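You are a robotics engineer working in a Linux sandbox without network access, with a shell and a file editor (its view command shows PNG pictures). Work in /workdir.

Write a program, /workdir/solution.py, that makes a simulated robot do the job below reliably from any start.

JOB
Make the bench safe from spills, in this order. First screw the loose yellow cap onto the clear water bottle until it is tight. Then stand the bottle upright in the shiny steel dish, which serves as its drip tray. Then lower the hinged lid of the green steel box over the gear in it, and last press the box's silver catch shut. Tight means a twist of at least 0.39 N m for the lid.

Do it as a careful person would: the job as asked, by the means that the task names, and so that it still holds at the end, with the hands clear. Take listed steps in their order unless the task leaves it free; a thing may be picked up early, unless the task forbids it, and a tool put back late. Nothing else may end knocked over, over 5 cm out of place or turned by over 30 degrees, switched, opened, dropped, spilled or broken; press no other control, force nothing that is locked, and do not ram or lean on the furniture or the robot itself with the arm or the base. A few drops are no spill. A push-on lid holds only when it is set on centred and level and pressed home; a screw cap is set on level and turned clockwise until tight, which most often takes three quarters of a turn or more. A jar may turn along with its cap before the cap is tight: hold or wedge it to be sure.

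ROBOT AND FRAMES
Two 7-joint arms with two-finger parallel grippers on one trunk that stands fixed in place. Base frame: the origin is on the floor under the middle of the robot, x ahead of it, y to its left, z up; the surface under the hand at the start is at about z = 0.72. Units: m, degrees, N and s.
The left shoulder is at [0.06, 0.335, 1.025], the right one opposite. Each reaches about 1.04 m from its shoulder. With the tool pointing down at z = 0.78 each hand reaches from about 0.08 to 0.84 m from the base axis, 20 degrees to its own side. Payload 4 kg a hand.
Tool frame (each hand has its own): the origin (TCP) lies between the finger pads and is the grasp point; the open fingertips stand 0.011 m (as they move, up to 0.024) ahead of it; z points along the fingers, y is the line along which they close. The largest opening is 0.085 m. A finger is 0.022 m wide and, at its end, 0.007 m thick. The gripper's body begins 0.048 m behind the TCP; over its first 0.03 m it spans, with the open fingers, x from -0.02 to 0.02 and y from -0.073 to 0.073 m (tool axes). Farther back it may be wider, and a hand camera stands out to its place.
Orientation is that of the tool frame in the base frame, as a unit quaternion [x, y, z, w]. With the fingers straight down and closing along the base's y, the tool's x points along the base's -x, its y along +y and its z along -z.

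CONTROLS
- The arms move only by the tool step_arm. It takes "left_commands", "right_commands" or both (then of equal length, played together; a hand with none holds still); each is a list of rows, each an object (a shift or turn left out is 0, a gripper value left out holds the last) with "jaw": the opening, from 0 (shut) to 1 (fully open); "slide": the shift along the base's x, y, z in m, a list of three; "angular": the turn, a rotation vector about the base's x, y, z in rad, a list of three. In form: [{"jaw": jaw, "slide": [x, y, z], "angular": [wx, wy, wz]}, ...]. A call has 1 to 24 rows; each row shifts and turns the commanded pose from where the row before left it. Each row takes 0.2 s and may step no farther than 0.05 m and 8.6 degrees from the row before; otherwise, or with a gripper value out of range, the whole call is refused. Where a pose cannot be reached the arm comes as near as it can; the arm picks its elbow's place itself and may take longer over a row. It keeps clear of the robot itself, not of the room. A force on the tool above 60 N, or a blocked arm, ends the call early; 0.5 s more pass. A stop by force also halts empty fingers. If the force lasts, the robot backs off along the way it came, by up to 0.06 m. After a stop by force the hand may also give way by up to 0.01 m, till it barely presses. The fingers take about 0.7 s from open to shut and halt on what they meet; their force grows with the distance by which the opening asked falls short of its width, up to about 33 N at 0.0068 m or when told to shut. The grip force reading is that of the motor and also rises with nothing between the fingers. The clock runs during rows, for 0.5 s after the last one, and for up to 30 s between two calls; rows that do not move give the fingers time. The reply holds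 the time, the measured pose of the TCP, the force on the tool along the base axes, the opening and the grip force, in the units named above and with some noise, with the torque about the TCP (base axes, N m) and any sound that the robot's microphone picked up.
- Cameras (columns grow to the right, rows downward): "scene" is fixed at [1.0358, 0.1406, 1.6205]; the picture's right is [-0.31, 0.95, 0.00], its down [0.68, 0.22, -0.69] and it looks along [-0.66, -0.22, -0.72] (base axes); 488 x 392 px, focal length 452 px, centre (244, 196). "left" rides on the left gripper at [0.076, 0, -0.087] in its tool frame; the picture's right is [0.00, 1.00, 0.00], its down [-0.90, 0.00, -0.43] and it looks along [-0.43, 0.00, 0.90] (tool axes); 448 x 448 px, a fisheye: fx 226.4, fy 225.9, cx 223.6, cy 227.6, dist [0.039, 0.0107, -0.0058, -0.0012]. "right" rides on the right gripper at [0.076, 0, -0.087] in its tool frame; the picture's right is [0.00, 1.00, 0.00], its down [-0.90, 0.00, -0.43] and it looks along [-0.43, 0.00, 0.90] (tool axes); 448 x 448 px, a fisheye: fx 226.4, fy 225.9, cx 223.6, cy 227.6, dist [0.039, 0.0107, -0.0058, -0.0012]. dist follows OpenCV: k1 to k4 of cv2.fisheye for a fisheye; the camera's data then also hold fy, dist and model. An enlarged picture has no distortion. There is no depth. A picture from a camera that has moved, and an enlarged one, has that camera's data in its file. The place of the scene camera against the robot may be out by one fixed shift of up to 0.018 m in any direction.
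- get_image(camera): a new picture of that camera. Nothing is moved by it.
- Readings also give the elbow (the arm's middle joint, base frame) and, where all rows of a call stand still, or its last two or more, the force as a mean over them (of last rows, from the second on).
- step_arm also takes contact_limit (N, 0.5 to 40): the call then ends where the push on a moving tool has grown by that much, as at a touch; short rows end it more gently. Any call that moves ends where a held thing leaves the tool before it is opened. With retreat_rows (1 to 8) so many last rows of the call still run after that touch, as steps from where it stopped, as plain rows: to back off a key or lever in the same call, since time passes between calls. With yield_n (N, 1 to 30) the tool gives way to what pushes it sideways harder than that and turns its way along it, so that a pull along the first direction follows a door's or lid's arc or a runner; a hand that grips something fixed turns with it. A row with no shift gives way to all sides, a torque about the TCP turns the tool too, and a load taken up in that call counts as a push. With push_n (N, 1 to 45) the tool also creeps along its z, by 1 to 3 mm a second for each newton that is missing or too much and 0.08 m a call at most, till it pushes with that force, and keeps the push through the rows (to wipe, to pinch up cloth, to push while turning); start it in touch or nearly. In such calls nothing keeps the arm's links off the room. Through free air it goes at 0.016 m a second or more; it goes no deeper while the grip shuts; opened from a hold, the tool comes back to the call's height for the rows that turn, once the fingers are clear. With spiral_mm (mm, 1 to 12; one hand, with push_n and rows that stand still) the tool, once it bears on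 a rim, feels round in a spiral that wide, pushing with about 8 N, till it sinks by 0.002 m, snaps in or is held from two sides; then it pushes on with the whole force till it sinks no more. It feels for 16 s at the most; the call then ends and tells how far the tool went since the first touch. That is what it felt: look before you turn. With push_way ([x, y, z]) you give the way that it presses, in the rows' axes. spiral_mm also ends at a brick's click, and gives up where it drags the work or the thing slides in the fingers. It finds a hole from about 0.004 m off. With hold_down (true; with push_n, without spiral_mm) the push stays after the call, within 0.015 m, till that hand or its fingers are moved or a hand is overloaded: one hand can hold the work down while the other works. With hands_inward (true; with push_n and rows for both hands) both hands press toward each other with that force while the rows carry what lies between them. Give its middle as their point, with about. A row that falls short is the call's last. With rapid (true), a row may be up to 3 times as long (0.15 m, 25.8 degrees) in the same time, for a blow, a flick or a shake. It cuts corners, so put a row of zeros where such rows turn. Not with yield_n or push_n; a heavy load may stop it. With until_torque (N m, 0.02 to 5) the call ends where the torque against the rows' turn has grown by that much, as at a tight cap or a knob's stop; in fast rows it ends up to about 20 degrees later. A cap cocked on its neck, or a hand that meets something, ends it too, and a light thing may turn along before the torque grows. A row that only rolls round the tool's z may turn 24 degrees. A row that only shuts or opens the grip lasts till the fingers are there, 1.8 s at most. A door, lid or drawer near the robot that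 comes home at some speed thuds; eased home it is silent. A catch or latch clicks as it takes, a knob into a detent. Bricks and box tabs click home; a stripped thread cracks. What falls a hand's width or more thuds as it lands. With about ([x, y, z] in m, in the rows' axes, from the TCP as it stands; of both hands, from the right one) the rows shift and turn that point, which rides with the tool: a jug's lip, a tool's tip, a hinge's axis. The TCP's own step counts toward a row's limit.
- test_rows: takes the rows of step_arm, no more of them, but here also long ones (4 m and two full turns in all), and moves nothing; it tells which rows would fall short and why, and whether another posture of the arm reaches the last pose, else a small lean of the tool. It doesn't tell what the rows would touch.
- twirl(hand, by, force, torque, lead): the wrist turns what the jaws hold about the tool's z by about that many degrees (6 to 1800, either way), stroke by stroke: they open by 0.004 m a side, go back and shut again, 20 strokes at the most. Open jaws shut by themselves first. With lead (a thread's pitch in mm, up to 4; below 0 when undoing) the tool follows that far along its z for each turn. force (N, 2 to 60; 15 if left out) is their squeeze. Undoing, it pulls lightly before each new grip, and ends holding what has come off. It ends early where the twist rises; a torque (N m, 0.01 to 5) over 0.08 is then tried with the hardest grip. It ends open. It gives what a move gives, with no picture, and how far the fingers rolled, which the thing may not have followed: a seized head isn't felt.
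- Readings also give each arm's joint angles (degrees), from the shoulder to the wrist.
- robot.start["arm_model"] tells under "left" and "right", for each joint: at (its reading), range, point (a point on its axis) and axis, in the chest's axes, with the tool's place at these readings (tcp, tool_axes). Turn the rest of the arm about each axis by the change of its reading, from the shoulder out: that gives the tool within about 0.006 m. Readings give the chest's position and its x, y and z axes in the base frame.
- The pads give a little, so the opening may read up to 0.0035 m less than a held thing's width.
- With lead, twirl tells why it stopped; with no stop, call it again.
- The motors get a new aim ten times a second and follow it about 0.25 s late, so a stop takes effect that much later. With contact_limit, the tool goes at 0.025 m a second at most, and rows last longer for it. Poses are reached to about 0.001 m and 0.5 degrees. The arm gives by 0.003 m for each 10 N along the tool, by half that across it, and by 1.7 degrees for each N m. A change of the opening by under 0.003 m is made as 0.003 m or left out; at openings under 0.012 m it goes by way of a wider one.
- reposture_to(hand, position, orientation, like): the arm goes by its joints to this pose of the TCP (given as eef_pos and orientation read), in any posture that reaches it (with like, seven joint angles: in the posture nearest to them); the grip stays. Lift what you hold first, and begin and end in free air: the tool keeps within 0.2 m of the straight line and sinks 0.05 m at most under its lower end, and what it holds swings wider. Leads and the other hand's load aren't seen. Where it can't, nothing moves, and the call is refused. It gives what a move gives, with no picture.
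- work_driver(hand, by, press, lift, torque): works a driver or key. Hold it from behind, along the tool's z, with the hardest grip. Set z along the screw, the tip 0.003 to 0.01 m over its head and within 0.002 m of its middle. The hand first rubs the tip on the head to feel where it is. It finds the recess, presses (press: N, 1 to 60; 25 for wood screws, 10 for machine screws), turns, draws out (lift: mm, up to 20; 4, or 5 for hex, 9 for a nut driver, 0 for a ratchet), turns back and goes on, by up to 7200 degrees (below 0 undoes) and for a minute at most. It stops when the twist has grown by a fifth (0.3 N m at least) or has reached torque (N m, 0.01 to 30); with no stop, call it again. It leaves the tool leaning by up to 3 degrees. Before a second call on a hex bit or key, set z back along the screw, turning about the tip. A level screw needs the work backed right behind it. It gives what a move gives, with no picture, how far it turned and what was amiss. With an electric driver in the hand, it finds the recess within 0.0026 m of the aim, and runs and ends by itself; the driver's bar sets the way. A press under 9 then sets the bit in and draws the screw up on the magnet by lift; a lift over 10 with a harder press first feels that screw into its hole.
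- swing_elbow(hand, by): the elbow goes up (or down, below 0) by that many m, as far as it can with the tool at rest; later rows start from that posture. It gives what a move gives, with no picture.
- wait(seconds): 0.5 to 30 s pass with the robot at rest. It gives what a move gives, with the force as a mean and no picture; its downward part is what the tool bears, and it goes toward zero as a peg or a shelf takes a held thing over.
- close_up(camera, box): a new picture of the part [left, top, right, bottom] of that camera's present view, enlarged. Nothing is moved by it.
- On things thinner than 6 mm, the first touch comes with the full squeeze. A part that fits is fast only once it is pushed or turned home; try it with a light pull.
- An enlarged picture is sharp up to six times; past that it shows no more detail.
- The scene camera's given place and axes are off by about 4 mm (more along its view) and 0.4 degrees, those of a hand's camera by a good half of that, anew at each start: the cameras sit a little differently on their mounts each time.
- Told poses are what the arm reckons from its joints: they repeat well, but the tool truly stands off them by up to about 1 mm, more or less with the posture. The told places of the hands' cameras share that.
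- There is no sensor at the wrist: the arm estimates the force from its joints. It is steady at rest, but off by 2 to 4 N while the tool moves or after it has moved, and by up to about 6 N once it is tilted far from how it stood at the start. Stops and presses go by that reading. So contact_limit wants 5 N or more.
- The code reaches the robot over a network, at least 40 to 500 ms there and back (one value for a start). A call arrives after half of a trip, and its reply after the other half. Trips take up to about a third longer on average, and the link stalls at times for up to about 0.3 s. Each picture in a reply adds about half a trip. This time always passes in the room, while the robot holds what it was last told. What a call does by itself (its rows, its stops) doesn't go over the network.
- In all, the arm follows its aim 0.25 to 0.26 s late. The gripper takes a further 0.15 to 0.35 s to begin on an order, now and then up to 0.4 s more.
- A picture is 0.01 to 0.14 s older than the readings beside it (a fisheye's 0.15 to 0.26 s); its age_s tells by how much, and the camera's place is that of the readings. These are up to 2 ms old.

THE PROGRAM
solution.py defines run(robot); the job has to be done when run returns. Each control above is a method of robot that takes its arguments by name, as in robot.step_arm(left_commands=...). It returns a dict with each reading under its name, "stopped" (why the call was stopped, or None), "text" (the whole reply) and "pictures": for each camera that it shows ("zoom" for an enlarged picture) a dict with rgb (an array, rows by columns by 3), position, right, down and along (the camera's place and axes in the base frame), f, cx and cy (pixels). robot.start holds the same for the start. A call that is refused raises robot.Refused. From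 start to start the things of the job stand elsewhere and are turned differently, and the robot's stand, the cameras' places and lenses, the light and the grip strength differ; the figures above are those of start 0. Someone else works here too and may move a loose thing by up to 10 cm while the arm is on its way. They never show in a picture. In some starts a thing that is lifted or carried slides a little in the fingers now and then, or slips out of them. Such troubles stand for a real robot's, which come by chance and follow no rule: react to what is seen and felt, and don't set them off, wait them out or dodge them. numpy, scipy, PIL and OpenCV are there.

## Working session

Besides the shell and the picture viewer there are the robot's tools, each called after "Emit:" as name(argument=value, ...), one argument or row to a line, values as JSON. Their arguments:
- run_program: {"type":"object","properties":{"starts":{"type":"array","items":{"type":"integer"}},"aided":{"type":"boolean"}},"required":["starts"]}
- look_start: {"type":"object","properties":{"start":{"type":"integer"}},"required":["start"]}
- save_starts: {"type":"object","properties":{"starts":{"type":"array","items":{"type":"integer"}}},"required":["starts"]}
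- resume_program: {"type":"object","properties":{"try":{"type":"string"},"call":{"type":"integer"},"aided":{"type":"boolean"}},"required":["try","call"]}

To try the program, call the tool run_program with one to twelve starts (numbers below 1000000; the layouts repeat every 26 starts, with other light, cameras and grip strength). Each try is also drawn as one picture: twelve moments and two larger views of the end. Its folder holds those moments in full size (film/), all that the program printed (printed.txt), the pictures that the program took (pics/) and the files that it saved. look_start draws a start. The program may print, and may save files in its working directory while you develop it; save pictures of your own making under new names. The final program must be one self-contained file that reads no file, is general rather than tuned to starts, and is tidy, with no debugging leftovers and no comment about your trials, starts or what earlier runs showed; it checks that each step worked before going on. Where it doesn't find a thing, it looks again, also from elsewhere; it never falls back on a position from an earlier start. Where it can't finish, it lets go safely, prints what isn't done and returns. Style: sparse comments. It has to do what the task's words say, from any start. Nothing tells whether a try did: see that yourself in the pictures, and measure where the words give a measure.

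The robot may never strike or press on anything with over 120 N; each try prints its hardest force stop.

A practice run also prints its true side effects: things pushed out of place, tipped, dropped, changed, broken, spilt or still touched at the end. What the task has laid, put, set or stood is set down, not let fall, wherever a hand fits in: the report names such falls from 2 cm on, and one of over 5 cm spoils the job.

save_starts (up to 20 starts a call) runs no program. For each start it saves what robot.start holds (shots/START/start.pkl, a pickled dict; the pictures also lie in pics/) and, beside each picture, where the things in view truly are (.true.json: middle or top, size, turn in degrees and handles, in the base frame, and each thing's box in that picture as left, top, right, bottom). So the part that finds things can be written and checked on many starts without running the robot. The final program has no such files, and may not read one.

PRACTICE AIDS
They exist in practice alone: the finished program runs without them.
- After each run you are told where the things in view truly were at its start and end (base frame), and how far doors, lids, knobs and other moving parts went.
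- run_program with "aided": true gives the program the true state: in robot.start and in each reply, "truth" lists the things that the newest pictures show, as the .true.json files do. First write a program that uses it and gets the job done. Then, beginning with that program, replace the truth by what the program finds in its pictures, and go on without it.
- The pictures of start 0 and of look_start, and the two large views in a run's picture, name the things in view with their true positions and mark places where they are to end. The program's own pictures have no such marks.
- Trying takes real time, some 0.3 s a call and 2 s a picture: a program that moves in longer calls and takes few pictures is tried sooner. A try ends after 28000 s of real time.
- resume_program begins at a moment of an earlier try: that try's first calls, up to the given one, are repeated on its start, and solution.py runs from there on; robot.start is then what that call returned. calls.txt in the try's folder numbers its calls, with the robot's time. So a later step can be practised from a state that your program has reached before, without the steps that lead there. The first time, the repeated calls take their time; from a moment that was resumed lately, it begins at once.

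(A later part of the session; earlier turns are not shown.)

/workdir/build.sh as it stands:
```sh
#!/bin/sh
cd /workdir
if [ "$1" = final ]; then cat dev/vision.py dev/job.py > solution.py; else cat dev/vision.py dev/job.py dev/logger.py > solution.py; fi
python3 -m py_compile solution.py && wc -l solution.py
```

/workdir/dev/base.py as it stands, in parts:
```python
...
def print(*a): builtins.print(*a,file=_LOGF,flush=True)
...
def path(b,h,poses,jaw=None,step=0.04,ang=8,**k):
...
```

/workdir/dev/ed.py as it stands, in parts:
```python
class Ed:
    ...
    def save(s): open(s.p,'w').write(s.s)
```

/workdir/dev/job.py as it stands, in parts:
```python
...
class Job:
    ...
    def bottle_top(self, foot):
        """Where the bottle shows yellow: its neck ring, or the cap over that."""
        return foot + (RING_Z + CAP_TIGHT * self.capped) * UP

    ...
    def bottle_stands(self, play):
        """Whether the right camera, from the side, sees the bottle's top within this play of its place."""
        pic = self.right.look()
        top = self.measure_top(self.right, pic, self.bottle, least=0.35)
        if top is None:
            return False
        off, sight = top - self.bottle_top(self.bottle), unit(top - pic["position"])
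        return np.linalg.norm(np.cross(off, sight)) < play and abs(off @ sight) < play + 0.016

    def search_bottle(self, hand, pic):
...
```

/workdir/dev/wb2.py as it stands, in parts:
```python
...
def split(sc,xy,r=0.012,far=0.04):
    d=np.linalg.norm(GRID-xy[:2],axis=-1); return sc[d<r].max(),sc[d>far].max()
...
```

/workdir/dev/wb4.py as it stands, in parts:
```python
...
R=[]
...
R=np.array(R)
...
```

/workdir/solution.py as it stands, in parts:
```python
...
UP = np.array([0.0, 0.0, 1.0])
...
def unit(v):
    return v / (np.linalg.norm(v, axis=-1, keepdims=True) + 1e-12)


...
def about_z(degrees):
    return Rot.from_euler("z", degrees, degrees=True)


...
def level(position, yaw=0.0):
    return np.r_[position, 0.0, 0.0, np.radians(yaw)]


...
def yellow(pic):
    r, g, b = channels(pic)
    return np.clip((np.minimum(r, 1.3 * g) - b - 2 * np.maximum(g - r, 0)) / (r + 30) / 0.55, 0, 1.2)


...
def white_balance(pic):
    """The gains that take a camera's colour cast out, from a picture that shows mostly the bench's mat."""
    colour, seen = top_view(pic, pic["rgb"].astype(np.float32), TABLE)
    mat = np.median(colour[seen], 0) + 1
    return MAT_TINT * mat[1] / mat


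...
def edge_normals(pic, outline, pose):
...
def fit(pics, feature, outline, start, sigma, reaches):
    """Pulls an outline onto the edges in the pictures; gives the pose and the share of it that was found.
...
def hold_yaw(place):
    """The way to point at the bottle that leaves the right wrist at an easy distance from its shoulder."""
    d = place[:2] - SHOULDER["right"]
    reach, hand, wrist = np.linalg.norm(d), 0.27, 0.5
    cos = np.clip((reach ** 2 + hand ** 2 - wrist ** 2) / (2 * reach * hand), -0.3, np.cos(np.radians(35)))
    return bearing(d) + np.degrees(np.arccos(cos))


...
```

View /workdir/runs/048_start186/film.png

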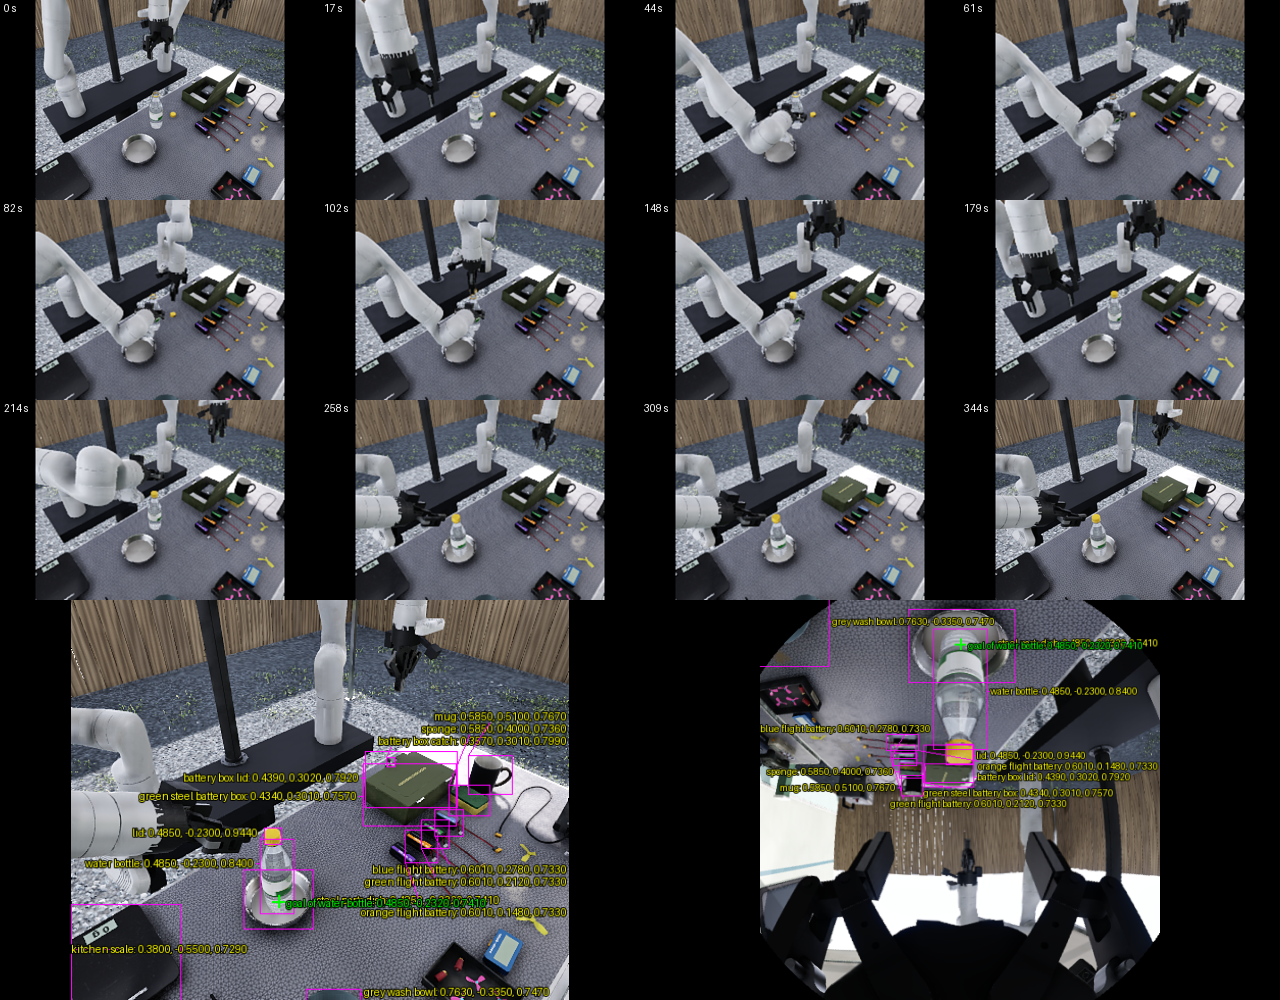

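View /workdir/runs/048_start195/film.png

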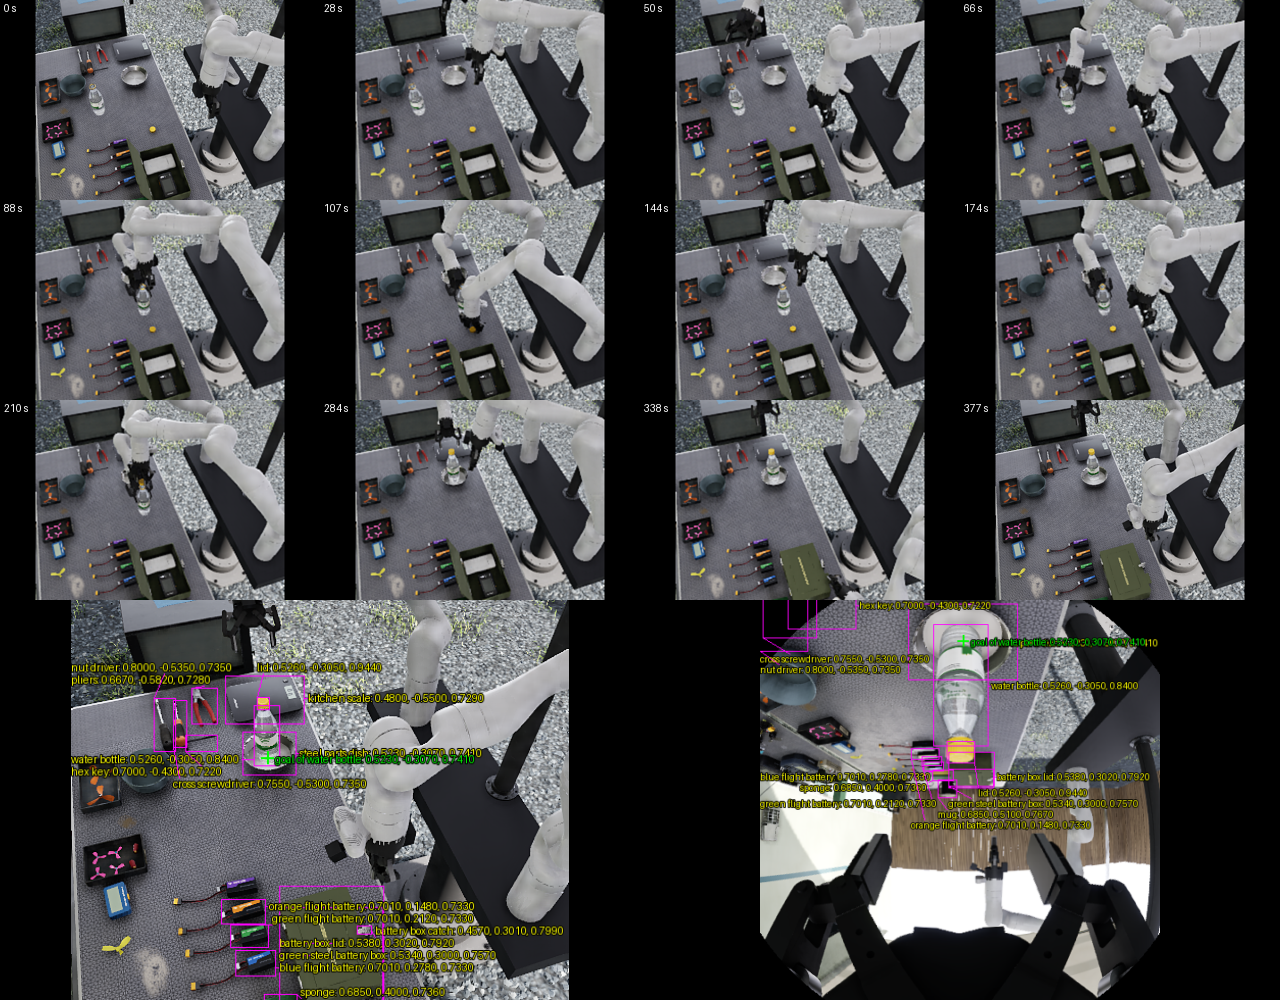

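```bash
cd /workdir; cat > dev/f188.py <<'EOF'
import sys, json, numpy as np
sys.path.insert(0,'/workdir')
import solution as S
from PIL import Image, ImageDraw
d='runs/048_start188/pics/'
def load(n):
    j=json.load(open(d+n+'.json')); j={k:np.asarray(v) if isinstance(v,list) else v for k,v in j.items()}
    j['rgb']=np.asarray(Image.open(d+n+'.png').convert('RGB')); return j
g=S.white_balance(load('011_right')); print(g)
def cor(p): return dict(p,rgb=np.minimum(p['rgb']*g,255*g.min()).astype(np.float32))
names=['028','031','035','038','069','072','076','105','108','138','141','170','173','176','179','207','210','213','216']
top=np.array([0.751,-0.117,0.72+S.RING_Z])
W=Image.new('RGB',(7*260,3*260))
for i,n in enumerate(names):
    p=cor(load(n+'_zoom'))
    pose,share=S.fit([p],S.yellow,S.ring_outline,S.level(top),S.LOOSE,S.ALL_ROUNDS)
    off=pose[:3]-top; sight=S.unit(pose[:3]-p['position'])
    print(n,'share %.2f'%share,'off',np.round(off*1000,1),'cross %.1f along %.1f'%(1000*np.linalg.norm(np.cross(off,sight)),1000*off@sight),'maxy %.2f'%S.yellow(p).max())
    im=Image.fromarray(p['rgb'].astype(np.uint8)); dr=ImageDraw.Draw(im)
    for u,v in S.edge_normals(p,S.ring_outline,pose)[1]: dr.ellipse([u-1,v-1,u+1,v+1],fill=(255,0,0))
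    dr.text((5,5),n+' %.2f'%share,fill=(255,0,255))
    W.paste(im.resize((260,260)),((i%7)*260,(i//7)*260))
W.save('dev/o.png')
EOF
python3 dev/f188.py
```

```text
[1.0270777 1.        0.9654883]
028 share 0.81 off [ 4.2  1.9 -4.7] cross 4.2 along 5.1 maxy 1.20
031 share 0.91 off [ 7.3  5.4 -4.9] cross 7.1 along 7.5 maxy 1.20
035 share 0.89 off [ 6.8  5.3 -4.4] cross 6.9 along 6.8 maxy 1.20
038 share 0.89 off [ 6.   4.  -5.5] cross 7.7 along 4.8 maxy 1.20
069 share 0.81 off [ 4.5  2.5 -4.8] cross 4.0 along 5.8 maxy 1.20
072 share 0.91 off [ 7.   4.9 -5. ] cross 7.1 along 6.9 maxy 1.20
076 share 0.89 off [ 6.7  5.7 -4.9] cross 7.3 along 7.0 maxy 1.20
105 share 0.81 off [ 4.2  1.8 -4.7] cross 4.2 along 5.1 maxy 1.20
108 share 0.91 off [ 7.2  5.5 -5.1] cross 7.3 along 7.4 maxy 1.20
138 share 0.81 off [ 4.3  2.1 -4.8] cross 4.1 along 5.4 maxy 1.20
141 share 0.91 off [ 7.1  5.  -5.1] cross 7.2 along 7.1 maxy 1.20
170 share 0.81 off [ 4.6  2.2 -4.8] cross 4.2 along 5.6 maxy 1.20
173 share 0.91 off [ 6.9  5.3 -5.1] cross 7.1 along 7.1 maxy 1.20
176 share 0.89 off [ 6.6  5.2 -4.6] cross 7.0 along 6.6 maxy 1.20
179 share 0.86 off [ 6.2  3.7 -4.4] cross 6.8 along 5.0 maxy 1.20
207 share 0.81 off [ 4.3  2.1 -4.7] cross 4.1 along 5.3 maxy 1.20
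210 share 0.91 off [ 6.9  5.1 -5. ] cross 7.1 along 7.0 maxy 1.20
213 share 0.89 off [ 7.1  5.1 -4.8] cross 7.3 along 6.7 maxy 1.20
216 share 0.86 off [ 6.1  3.6 -5.1] cross 7.3 along 4.7 maxy 1.20
```

View /workdir/dev/o.png

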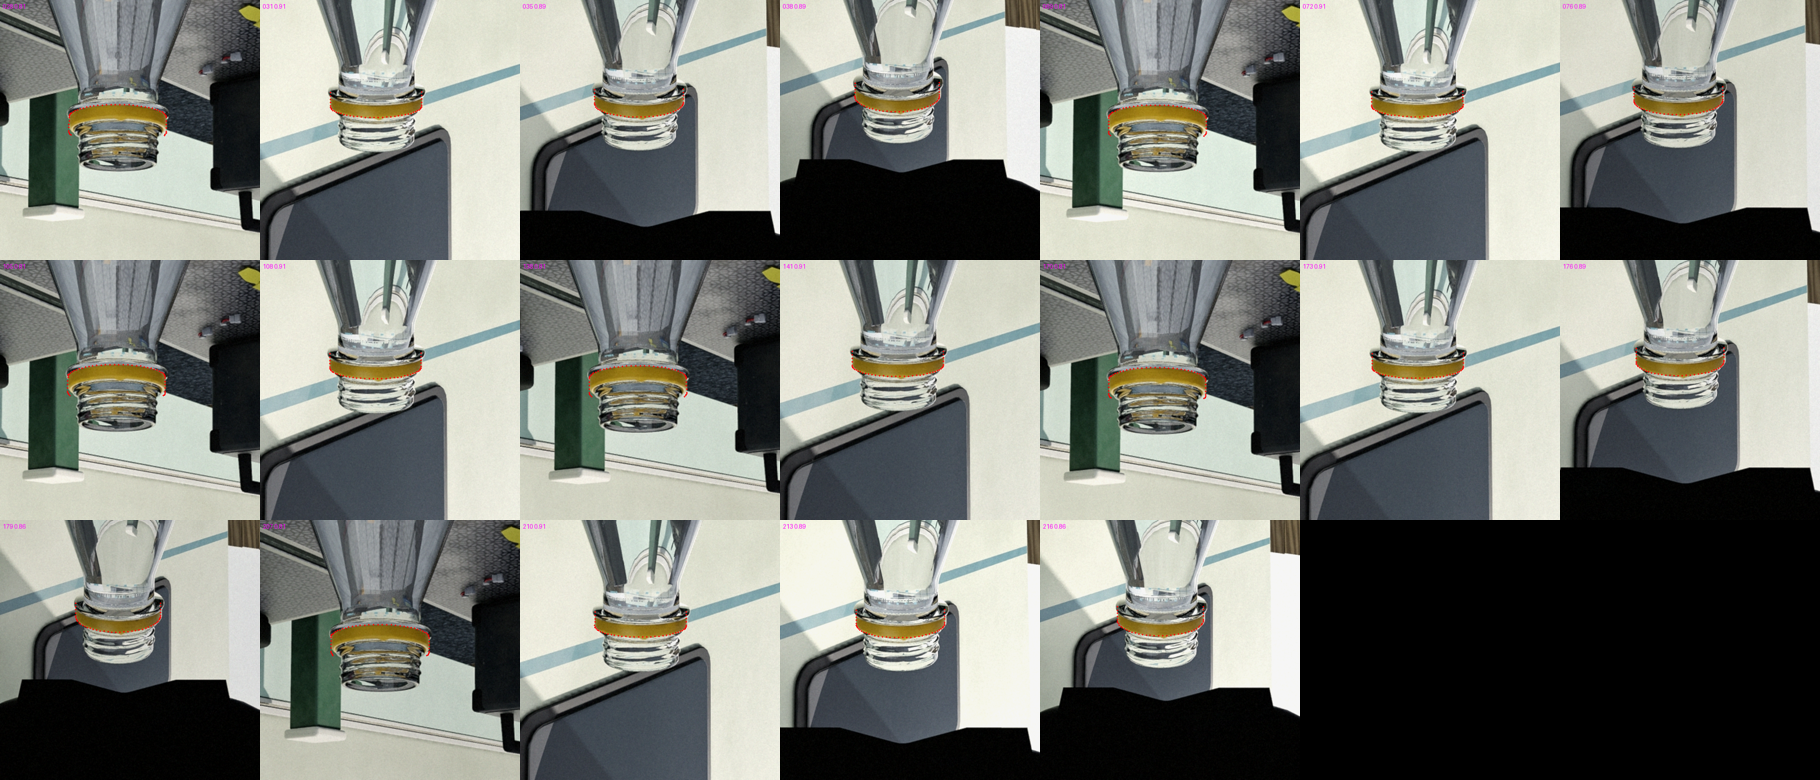

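```bash
cd /workdir; cat > dev/side.py <<'EOF'
import sys, re, glob, pickle, numpy as np
sys.path.insert(0,'/workdir')
import solution as S
rows=[]
num=r'\[([^\]]*)\]'
seen=set()
for f in sorted(glob.glob('runs/0[2-4]*/dev.txt'),reverse=True):
    st=f.split('/')[1].split('_')[1]
    if st in seen or '042_' in f: continue
    L=open(f).read().split('\n')
    fits=[l for l in L if l.startswith('FIT grip_bottle/bottle_stands')][:4]
    if len(fits)<2: continue
    seen.add(st)
    true=[l for l in L if l.startswith('TRUE water bottle')]
    true=np.array(eval(true[0].split('bottle ')[1]))[:2]/1000 if true else None
    out=[]
    for l in fits:
        p,d=[np.array(x.split(),float) for x in re.findall(num,l)[:2]]
        b=p-d/1000; yaw=S.hold_yaw(b); R=S.about_z(-yaw)
        out.append(R.apply(d))
    e=None if true is None else R.apply(np.r_[b[:2]-true,0])[:2]*1000
    rows.append((st,out,e))
    print(f.split('/')[1],' | '.join('%5.1f %5.1f %5.1f'%tuple(o) for o in out),'' if e is None else 'belief err fwd %.1f lat %.1f'%tuple(e))
A=np.array([o for _,o,_ in rows if len(o)==4])
print(A.shape,'\nmean',A.mean(0).round(1),'\nsd',A.std(0).round(1),'\nmax',np.abs(A).max(0))
EOF
python3 dev/side.py
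```

```text
044_start172  -3.3   2.5   1.6 |   0.6   2.4   2.8 |   0.1   2.2   3.0 |  -0.6   2.2   3.1 
044_start171   2.1  -3.3  -0.6 |   4.3  -4.2  -1.3 |   4.7  -4.5  -1.0 |   4.2  -4.6  -1.0 
044_start170  -0.3   3.0   2.2 |   3.1   3.1   3.1 |   3.2   2.8   3.6 |   2.4   2.9   3.6 
044_start169   0.0   1.3   0.9 |   3.6   1.3   1.8 |   1.3   1.5   1.6 |   1.0   1.3   1.6 
044_start168   0.6  -1.9  -0.9 |   5.2  -1.7  -1.0 |   6.0  -1.6  -0.7 |   6.0  -1.3   0.1 
044_start167  -2.0  -1.6   0.0 |   1.9  -1.4   0.0 |   2.4  -1.5   0.3 |   1.5  -1.3   0.3 
044_start166   4.2   3.2   3.6 |   8.1   3.1   3.6 |   7.9   2.9   3.5 |   7.4   2.6   3.3 
044_start165  -0.4   3.7   4.8 |   4.1   3.4   4.6 |   3.1   3.6   4.7 |   2.5   4.0   4.8 
044_start164  -3.6  -3.2  -0.1 |   0.8  -3.1   0.6 |   0.2  -3.0   0.9 |  -1.1  -2.7   0.5 
044_start160   2.8  -4.7  -1.4 |   6.3  -5.3  -2.2 |   6.3  -4.9  -1.4 |   5.7  -4.8  -1.8 
044_start145   1.2  -4.7  -1.5 |   3.5  -4.4  -1.4 |   3.5  -4.4  -1.2 |   3.0  -4.7  -1.6 
044_start135   0.9   2.4   0.6 |   6.2   2.5  -0.5 |   6.6   2.5  -0.1 |   6.3   2.5   0.1 
039_start26   1.3   0.3  -1.5 |   7.1   0.5  -1.2 |   6.5   0.1  -0.6 |   4.0  -0.1  -1.2 
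039_start17  -2.0  -1.5  -0.5 |   1.6  -1.5  -0.4 |   1.8  -1.6  -0.1 |   0.9  -1.5  -0.2 
039_start151  -1.1   0.3  -0.8 |   3.5   0.4  -0.2 |   3.6   0.9   0.2 |   3.5   1.3   0.6 
039_start150   1.3   2.7   2.1 |   5.4   2.2   1.8 |   5.7   2.5   2.4 |   5.2   1.9   2.5 
039_start149   0.6   0.6   1.5 |   4.9   1.0   2.4 |   3.9   1.2   2.6 |   3.1   1.1   2.6 
039_start148   2.7   1.1   2.6 |   7.1   1.2   2.6 |   7.0   0.9   2.4 |   5.9   1.0   2.3 
039_start147  -2.1   1.2   1.2 |   2.5   2.0   1.0 |   2.4   2.0   1.3 |   1.8   2.0   1.4 
039_start123   1.8   4.0   2.0 |   5.8   4.5   3.3 |   4.8   4.1   3.0 |   4.8   4.1   3.5 
039_start111  -0.8  -1.7  -0.5 |   6.4  -1.9   0.4 |   4.7  -2.1   0.2 |   3.5  -2.4   0.6 
039_start105  -3.0   2.0   2.4 |   2.1   1.3   3.0 |   1.4   0.9   3.1 |   0.4   1.1   3.0 
039_start103   2.7  -2.3  -0.3 |   5.2  -2.2   0.7 |   4.8  -2.0   1.1 |   3.4  -2.4   0.9 
030_start146  -0.7   2.2   2.6 |   2.6   1.9   3.0 |   2.2   1.9   2.9 |   1.9   1.8   2.9 
030_start144   2.6  -0.3   0.0 |   7.0  -0.2  -0.1 |   7.1  -0.1   0.5 |   6.5  -0.0   0.4 
030_start143   1.2  -0.8   0.4 |   5.6  -0.6   0.8 |   4.9  -0.4   0.9 |   2.8  -0.2  -0.1 
030_start142  -5.2   0.2   1.5 |   2.4   0.1   2.4 |   2.3   0.3   3.2 |   1.6  -0.0   3.5 
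030_start141  -0.6  -0.2   0.0 |   4.2   0.6   0.0 |   4.5   0.3   0.0 |   3.6   0.5   0.1 
030_start140  -0.2  -1.6   0.3 |   5.1  -2.0   0.8 |   4.9  -2.1   1.2 |   3.8  -2.1   0.8 
030_start139  -3.8   3.6   3.3 |   1.8   4.3   3.5 |   1.5   4.3   3.8 |   1.0   4.4   3.7 
030_start138   2.5  -1.3   0.2 |   6.9  -2.1  -0.2 |   6.8  -2.1   0.0 |   6.1  -2.6   0.0 
030_start137  -0.3   0.9   1.4 |   5.3   1.2   4.2 |   3.9   1.3   4.2 |   3.1   1.2   4.3 
030_start136   0.6  -0.1  -1.2 |   4.7   0.2  -0.3 |   4.0  -0.2   0.0 |   3.3  -0.2   0.1 
029_start134   4.1  -2.4  -0.2 |   6.4  -2.6   0.2 |   4.8  -2.6   0.5 |   5.5  -2.5   0.5 
029_start133  -2.5   2.5  -0.1 |   5.4   3.2   1.3 |   4.0   3.2   1.8 |   3.4   3.1   2.3 
029_start132  -0.7   3.2   2.1 |   2.1   3.1   3.4 |   0.4   3.2   3.1 |  -1.1   2.9   2.7 
029_start131  -2.6  -2.1  -0.2 |   3.5  -2.1   0.1 |   3.5  -2.0   0.5 |   2.2  -2.1   0.4 
029_start130   1.2  -3.5  -1.6 |   4.2  -3.7  -1.3 |   4.0  -3.9  -0.9 |   2.9  -4.1  -1.0 
029_start129   4.0   0.6  -1.2 |   7.0   0.5  -0.6 |   7.3   0.9   0.3 |   5.4   0.5   0.4 
029_start128   0.0   1.8   0.8 |   5.8   1.9   2.3 |   5.1   0.4   2.5 |   4.7   1.6   1.9 
029_start127   2.9  -0.1   0.2 |   7.6   0.1   0.9 |   7.1   0.4   1.2 |   6.8   0.4   1.3 
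029_start126   1.2   0.1   1.0 |   2.7  -0.2   2.0 |   1.6  -0.4   1.9 |   0.6  -0.3   1.4 
029_start125   2.2  -3.0  -3.1 |   9.0  -2.3  -2.6 |   8.7  -2.3  -2.5 |   9.0  -1.9  -2.3 
029_start124  -1.4  -1.8  -0.6 |   4.9  -2.4  -0.8 |   3.9  -2.7  -0.3 |   3.9  -2.6  -0.2 
028_start122   0.0   2.0   0.0 |   4.8   2.2   0.1 |   5.4   2.1   0.7 |   4.4   2.0   0.7 
028_start121  -2.5  -0.5   0.8 |   1.6  -0.8   1.0 |   1.4  -0.9   1.1 |   1.0  -1.3   1.4 
028_start120   0.9  -0.1   1.5 |   5.8  -0.1   1.4 |   6.1  -0.9   2.0 |   5.0  -0.4   1.8 
028_start119   2.5  -3.3   0.1 |   7.5  -2.9  -0.4 |   7.2  -2.5  -0.3 |   6.7  -2.5  -0.4 
028_start118  -3.4   4.4   3.5 |   0.8   4.2   4.0 |  -0.0   4.2   4.4 |  -0.8   4.1   4.2 
028_start117   5.6  -0.9  -0.8 |   8.5  -0.8  -0.3 |   8.1  -1.1  -0.5 |   5.9  -1.2  -1.3 
028_start116  -0.8   1.2   2.8 |   5.9   1.0   2.2 |   6.3   1.5   2.8 |   5.7   1.4   2.6 
028_start115  -5.3   1.0   0.4 |   1.0   1.0   1.3 |   0.9   0.9   2.0 |   0.8   0.7   2.2 
028_start114  -1.4  -1.5  -1.1 |   4.8  -2.2   0.1 |   3.6  -2.2   0.2 |   2.8  -1.8   0.2 
028_start113   5.2  -1.1  -1.7 |  10.0  -0.7  -2.7 |  10.2  -1.1  -1.6 |  10.6  -0.2  -1.2 
028_start112  -0.4   1.3   0.3 |   4.9   1.4   0.1 |   5.3   1.5   0.4 |   3.6   1.5   0.1 
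027_start104   3.8  -0.9   0.4 |   6.1  -1.8   0.8 |   5.8  -1.7   0.9 |   3.5  -1.7   0.3 belief err fwd -1.9 lat 0.5
026_start110   1.3   3.0   1.9 |   4.0   3.3   2.3 |   2.6   2.7   2.3 |   2.9   2.7   2.2 
026_start109   1.2   1.5   2.7 |   4.7   1.8   2.2 |   6.3   1.9   2.4 |   5.5   1.6   3.0 
026_start108   0.4   0.6  -0.1 |   3.9   0.6   0.6 |   3.4   0.9   0.9 |   2.9   0.7   0.8 
026_start107   1.3  -0.8   0.6 |   7.1  -1.5   0.5 |   6.7  -1.3   0.4 |   7.4  -1.4   1.1 
026_start106  -0.8   5.2   1.9 |   1.9   5.0   4.0 |  -1.8   4.3   3.6 |  -1.9   4.5   4.2 
026_start102   0.3   0.8  -0.5 |   8.0   1.6   0.6 |   7.0   1.2   1.5 |   6.5   0.5   1.5 
026_start101   4.5  -0.1   0.0 |   8.6   0.2  -0.2 |   9.2  -0.2   0.3 |   8.5  -0.1   0.3 
026_start100   0.0   0.3  -1.6 |   3.6  -0.4  -1.7 |   1.3  -1.2  -0.3 |   0.8  -0.4   0.3 
024_start23   3.3  -0.4   0.6 |   7.3  -0.1   1.3 |   7.3  -0.2   1.5 |   6.2  -0.1   1.3 belief err fwd -0.7 lat -4.0
024_start22   5.6  -0.3   0.6 |   8.8  -0.0   0.8 |   8.2  -0.1   0.9 |   7.8  -0.1   1.4 belief err fwd 1.2 lat -1.2
024_start21   4.2   1.9   2.5 |   7.0   1.5   2.2 |   5.8   1.5   2.0 |   5.5   1.4   2.1 belief err fwd 2.0 lat -3.1
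024_start16   0.0   3.1   2.6 |   4.6   3.0   3.3 |   4.1   2.9   3.3 |   3.2   2.7   3.5 belief err fwd 2.6 lat 0.1
023_start34   2.8   2.3   1.0 |   7.7   2.6   0.8 |   7.9   2.9   1.1 |   7.4   2.6   1.5 belief err fwd 0.5 lat -3.8
023_start25   3.4  -1.7  -2.9 |   7.1  -1.5  -1.9 |   7.2  -1.8  -1.1 |   5.7  -1.4  -1.6 belief err fwd -0.1 lat 1.4
023_start24   0.9  -1.1   0.4 |   7.8  -1.6   1.0 |   7.5  -1.7   0.9 |   6.3  -1.9   0.7 belief err fwd -1.3 lat 0.3
020_start20   6.0   0.5   1.1 |   8.6  -0.5   1.2 |   8.5  -0.3   1.2 |   8.6  -0.2   1.8 belief err fwd 0.5 lat -1.8
020_start19   3.7   0.3   1.6 |   8.8   0.2   1.7 |   8.1   0.2   2.1 |   7.2   0.3   1.9 belief err fwd -1.4 lat -2.3
020_start18   2.6  -1.3  -1.2 |   6.5  -1.6  -1.8 |   7.2  -1.9  -1.4 |   6.5  -1.6  -1.6 belief err fwd 0.7 lat 3.1
020_start15   2.1   0.8  -0.6 |   5.0   1.4  -0.9 |   5.2   1.5  -0.5 |   4.2   1.4  -0.6 belief err fwd 1.5 lat -1.3
(75, 4, 3) 
mean [[0.7 0.2 0.5]
 [5.2 0.2 0.9]
 [4.8 0.1 1.2]
 [4.  0.2 1.2]] 
sd [[2.5 2.1 1.5]
 [2.3 2.2 1.7]
 [2.5 2.2 1.6]
 [2.6 2.2 1.6]] 
max [[ 5.96176554  5.1833749   4.8       ]
 [ 9.98923341  5.27051642  4.6       ]
 [10.17503907  4.90997545  4.7       ]
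 [10.60478315  4.82087393  4.8       ]]
```

```bash
cd /workdir; python3 - <<'EOF'
s=open('dev/job.py').read()
old='''        off, sight = top - self.bottle_top(self.bottle), unit(top - pic["position"])
        return np.linalg.norm(np.cross(off, sight)) < play and abs(off @ sight) < play + 0.016
'''
new='''        sight = unit(top - pic["position"])
        sideways = unit(np.cross(sight, UP))
        off = np.array([sideways, np.cross(sideways, sight), sight]) @ (top - self.bottle_top(self.bottle))
        return np.all(np.abs(off) < play + np.array([0, 0.005, 0.016]))
'''
assert s.count(old)==1
open('dev/job.py','w').write(s.replace(old,new))
EOF
./build.sh final; diff solution.py dev/solution_v32.py; cp solution.py dev/solution_v33.py; cp dev/job.py dev/job_v33.py; md5sum solution.py; awk 'length>120' solution.py | wc -l
```

```text
1210 solution.py
632,635c632,633
<         sight = unit(top - pic["position"])
<         sideways = unit(np.cross(sight, UP))
<         off = np.array([sideways, np.cross(sideways, sight), sight]) @ (top - self.bottle_top(self.bottle))
<         return np.all(np.abs(off) < play + np.array([0, 0.005, 0.016]))
---
>         off, sight = top - self.bottle_top(self.bottle), unit(top - pic["position"])
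>         return np.linalg.norm(np.cross(off, sight)) < play and abs(off @ sight) < play + 0.016
65bf11ebf7b5e75981910f693be31940  solution.py
0
```

Emit:
run_program(
  starts=[188,184],
)

```text
start 188: the program ran to its end; ended at 301 s after 182 calls; force stops 0; side effects: none; picture: runs/049_start188/film.png
truly, at the start (base frame, m): water bottle middle [0.751, -0.117, 0.826], turned 138.0 degrees; steel parts dish middle [0.57, -0.314, 0.741], turned -58.0 degrees; battery box lid middle [0.646, 0.251, 0.87], turned to 105.0 degrees (shut 0.0, open 105.0); battery box catch middle [0.453, 0.246, 0.799], turned to 90.0 degrees (shut 0.0, open 90.0); kitchen scale tare button middle [0.394, -0.655, 0.739], slid to -0.0 (shut 0.0, open 0.002); kitchen scale middle [0.48, -0.6, 0.729], turned -90.0 degrees; pliers middle [0.667, -0.632, 0.728], turned -85.0 degrees; hex key middle [0.7, -0.48, 0.722], turned 0.0 degrees
truly, at the end (base frame, m): water bottle middle [0.571, -0.312, 0.84], turned 160.0 degrees; steel parts dish middle [0.57, -0.314, 0.741], turned -58.0 degrees; battery box lid middle [0.539, 0.252, 0.792], turned to -0.0 degrees (shut 0.0, open 105.0); battery box catch middle [0.457, 0.251, 0.799], turned to -0.0 degrees (shut 0.0, open 90.0); lid middle [0.571, -0.312, 0.944], turned -3.0 degrees; green steel battery box middle [0.534, 0.25, 0.757], turned -90.0 degrees; kitchen scale middle [0.48, -0.6, 0.729], turned -90.0 degrees; hex key middle [0.7, -0.48, 0.722], turned 0.0 degrees; blue flight battery middle [0.701, 0.228, 0.733], turned 3.0 degrees; pliers middle [0.667, -0.632, 0.728], turned -85.0 degrees; sponge middle [0.685, 0.35, 0.736]; green flight battery middle [0.701, 0.162, 0.733], turned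 -2.0 degrees; cross screwdriver middle [0.755, -0.58, 0.735], turned -92.0 degrees; mug middle [0.685, 0.46, 0.767], turned 30.0 degrees; orange flight battery middle [0.701, 0.098, 0.733], turned 1.0 degrees; nut driver middle [0.8, -0.585, 0.735], turned -87.0 degrees
truly, parts that move: battery box lid turns from 0 (shut) to 105 (open) degrees: 105 at the start, -0 to 105 on the way, -0 at the end; battery box catch turns from 0 (shut) to 90 (open) degrees: 90 at the start, -0 to 90 on the way, -0 at the end; kitchen scale tare button slides from 0 (shut) to 2 (open) mm: -0 at the start, -0 to -0 on the way, -0 at the end; dual charger current roller turns from 0 (shut) to 360 (open) degrees: -0 at the start, -0 to -0 on the way, -0 at the end; battery checker socket slides from 0 (shut) to 0 (open) mm: -0 at the start, -0 to -0 on the way, -0 at the end; dual charger power inlet slides from 0 (shut) to 0 (open) mm: -0 at the start, -0 to -0 on the way, -0 at the end; dual charger store key slides from 0 (shut) to 2 (open) mm: -0 at the start, -0 to -0 on the way, -0 at the end; dual charger start key slides from 0 (shut) to 2 (open) mm: -0 at the start, -0 to -0 on the way, -0 at the end
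Done: the bottle is capped and in its dish, the box is shut and latched.

start 184: the program ran to its end; ended at 290 s after 180 calls; force stops 0; side effects: none; picture: runs/049_start184/film.png
truly, at the start (base frame, m): water bottle middle [0.726, -0.188, 0.826], turned 59.0 degrees; steel parts dish middle [0.499, -0.224, 0.741], turned -4.0 degrees; battery box lid middle [0.596, 0.301, 0.87], turned to 105.0 degrees (shut 0.0, open 105.0); battery box catch middle [0.403, 0.296, 0.799], turned to 90.0 degrees (shut 0.0, open 90.0); kitchen scale middle [0.43, -0.55, 0.729], turned -90.0 degrees; dual charger current roller middle [0.502, 0.312, 0.754], turned to -0.0 degrees (shut 0.0, open 360.0); green steel battery box middle [0.484, 0.3, 0.757], turned -90.0 degrees; kitchen scale tare button middle [0.344, -0.605, 0.739], slid to -0.0 (shut 0.0, open 0.002); black dual charger middle [0.488, 0.35, 0.739], turned -90.0 degrees; power bank middle [0.492, 0.24, 0.731], turned -90.0 degrees; pliers middle [0.617, -0.582, 0.728], turned -85.0 degrees; blue flight battery middle [0.651, 0.278, 0.733], turned 3.0 degrees; green flight battery middle [0.651, 0.212, 0.733], turned -2.0 degrees; sponge middle [0.635, 0.4, 0.736]; orange flight battery middle [0.651, 0.148, 0.733], turned 1.0 degrees; cross screwdriver middle [0.705, -0.53, 0.735], turned -92.0 degrees
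truly, at the end (base frame, m): water bottle middle [0.498, -0.219, 0.84], turned 109.0 degrees; steel parts dish middle [0.499, -0.224, 0.741], turned -4.0 degrees; battery box lid middle [0.489, 0.301, 0.792], turned to -0.0 degrees (shut 0.0, open 105.0); battery box catch middle [0.408, 0.301, 0.799], turned to -0.0 degrees (shut 0.0, open 90.0); lid middle [0.498, -0.219, 0.944], turned -23.0 degrees; green steel battery box middle [0.485, 0.3, 0.757], turned -90.0 degrees; hex key middle [0.65, -0.43, 0.722], turned 0.0 degrees; blue flight battery middle [0.651, 0.278, 0.733], turned 3.0 degrees; kitchen scale middle [0.43, -0.55, 0.729], turned -90.0 degrees; sponge middle [0.635, 0.4, 0.736]; green flight battery middle [0.651, 0.212, 0.733], turned -2.0 degrees; mug middle [0.635, 0.51, 0.767], turned 30.0 degrees; pliers middle [0.617, -0.582, 0.728], turned -85.0 degrees; cross screwdriver middle [0.705, -0.53, 0.735], turned -92.0 degrees; orange flight battery middle [0.651, 0.148, 0.733], turned 1.0 degrees; grey wash bowl middle [0.813, -0.335, 0.747], turned -90.0 degrees
truly, parts that move: battery box lid turns from 0 (shut) to 105 (open) degrees: 105 at the start, -0 to 105 on the way, -0 at the end; battery box catch turns from 0 (shut) to 90 (open) degrees: 90 at the start, -0 to 90 on the way, -0 at the end; dual charger current roller turns from 0 (shut) to 360 (open) degrees: -0 at the start, -0 to -0 on the way, -0 at the end; kitchen scale tare button slides from 0 (shut) to 2 (open) mm: -0 at the start, -0 to -0 on the way, -0 at the end; dual charger start key slides from 0 (shut) to 2 (open) mm: -0 at the start, -0 to -0 on the way, -0 at the end; dual charger store key slides from 0 (shut) to 2 (open) mm: -0 at the start, -0 to -0 on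 the way, -0 at the end; battery checker socket slides from 0 (shut) to 0 (open) mm: -0 at the start, -0 to -0 on the way, -0 at the end; power station switch turns from -18 (shut) to 18 (open) degrees: -18 at the start, -18 to -18 on the way, -18 at the end
Done: the bottle is capped and in its dish, the box is shut and latched.
```

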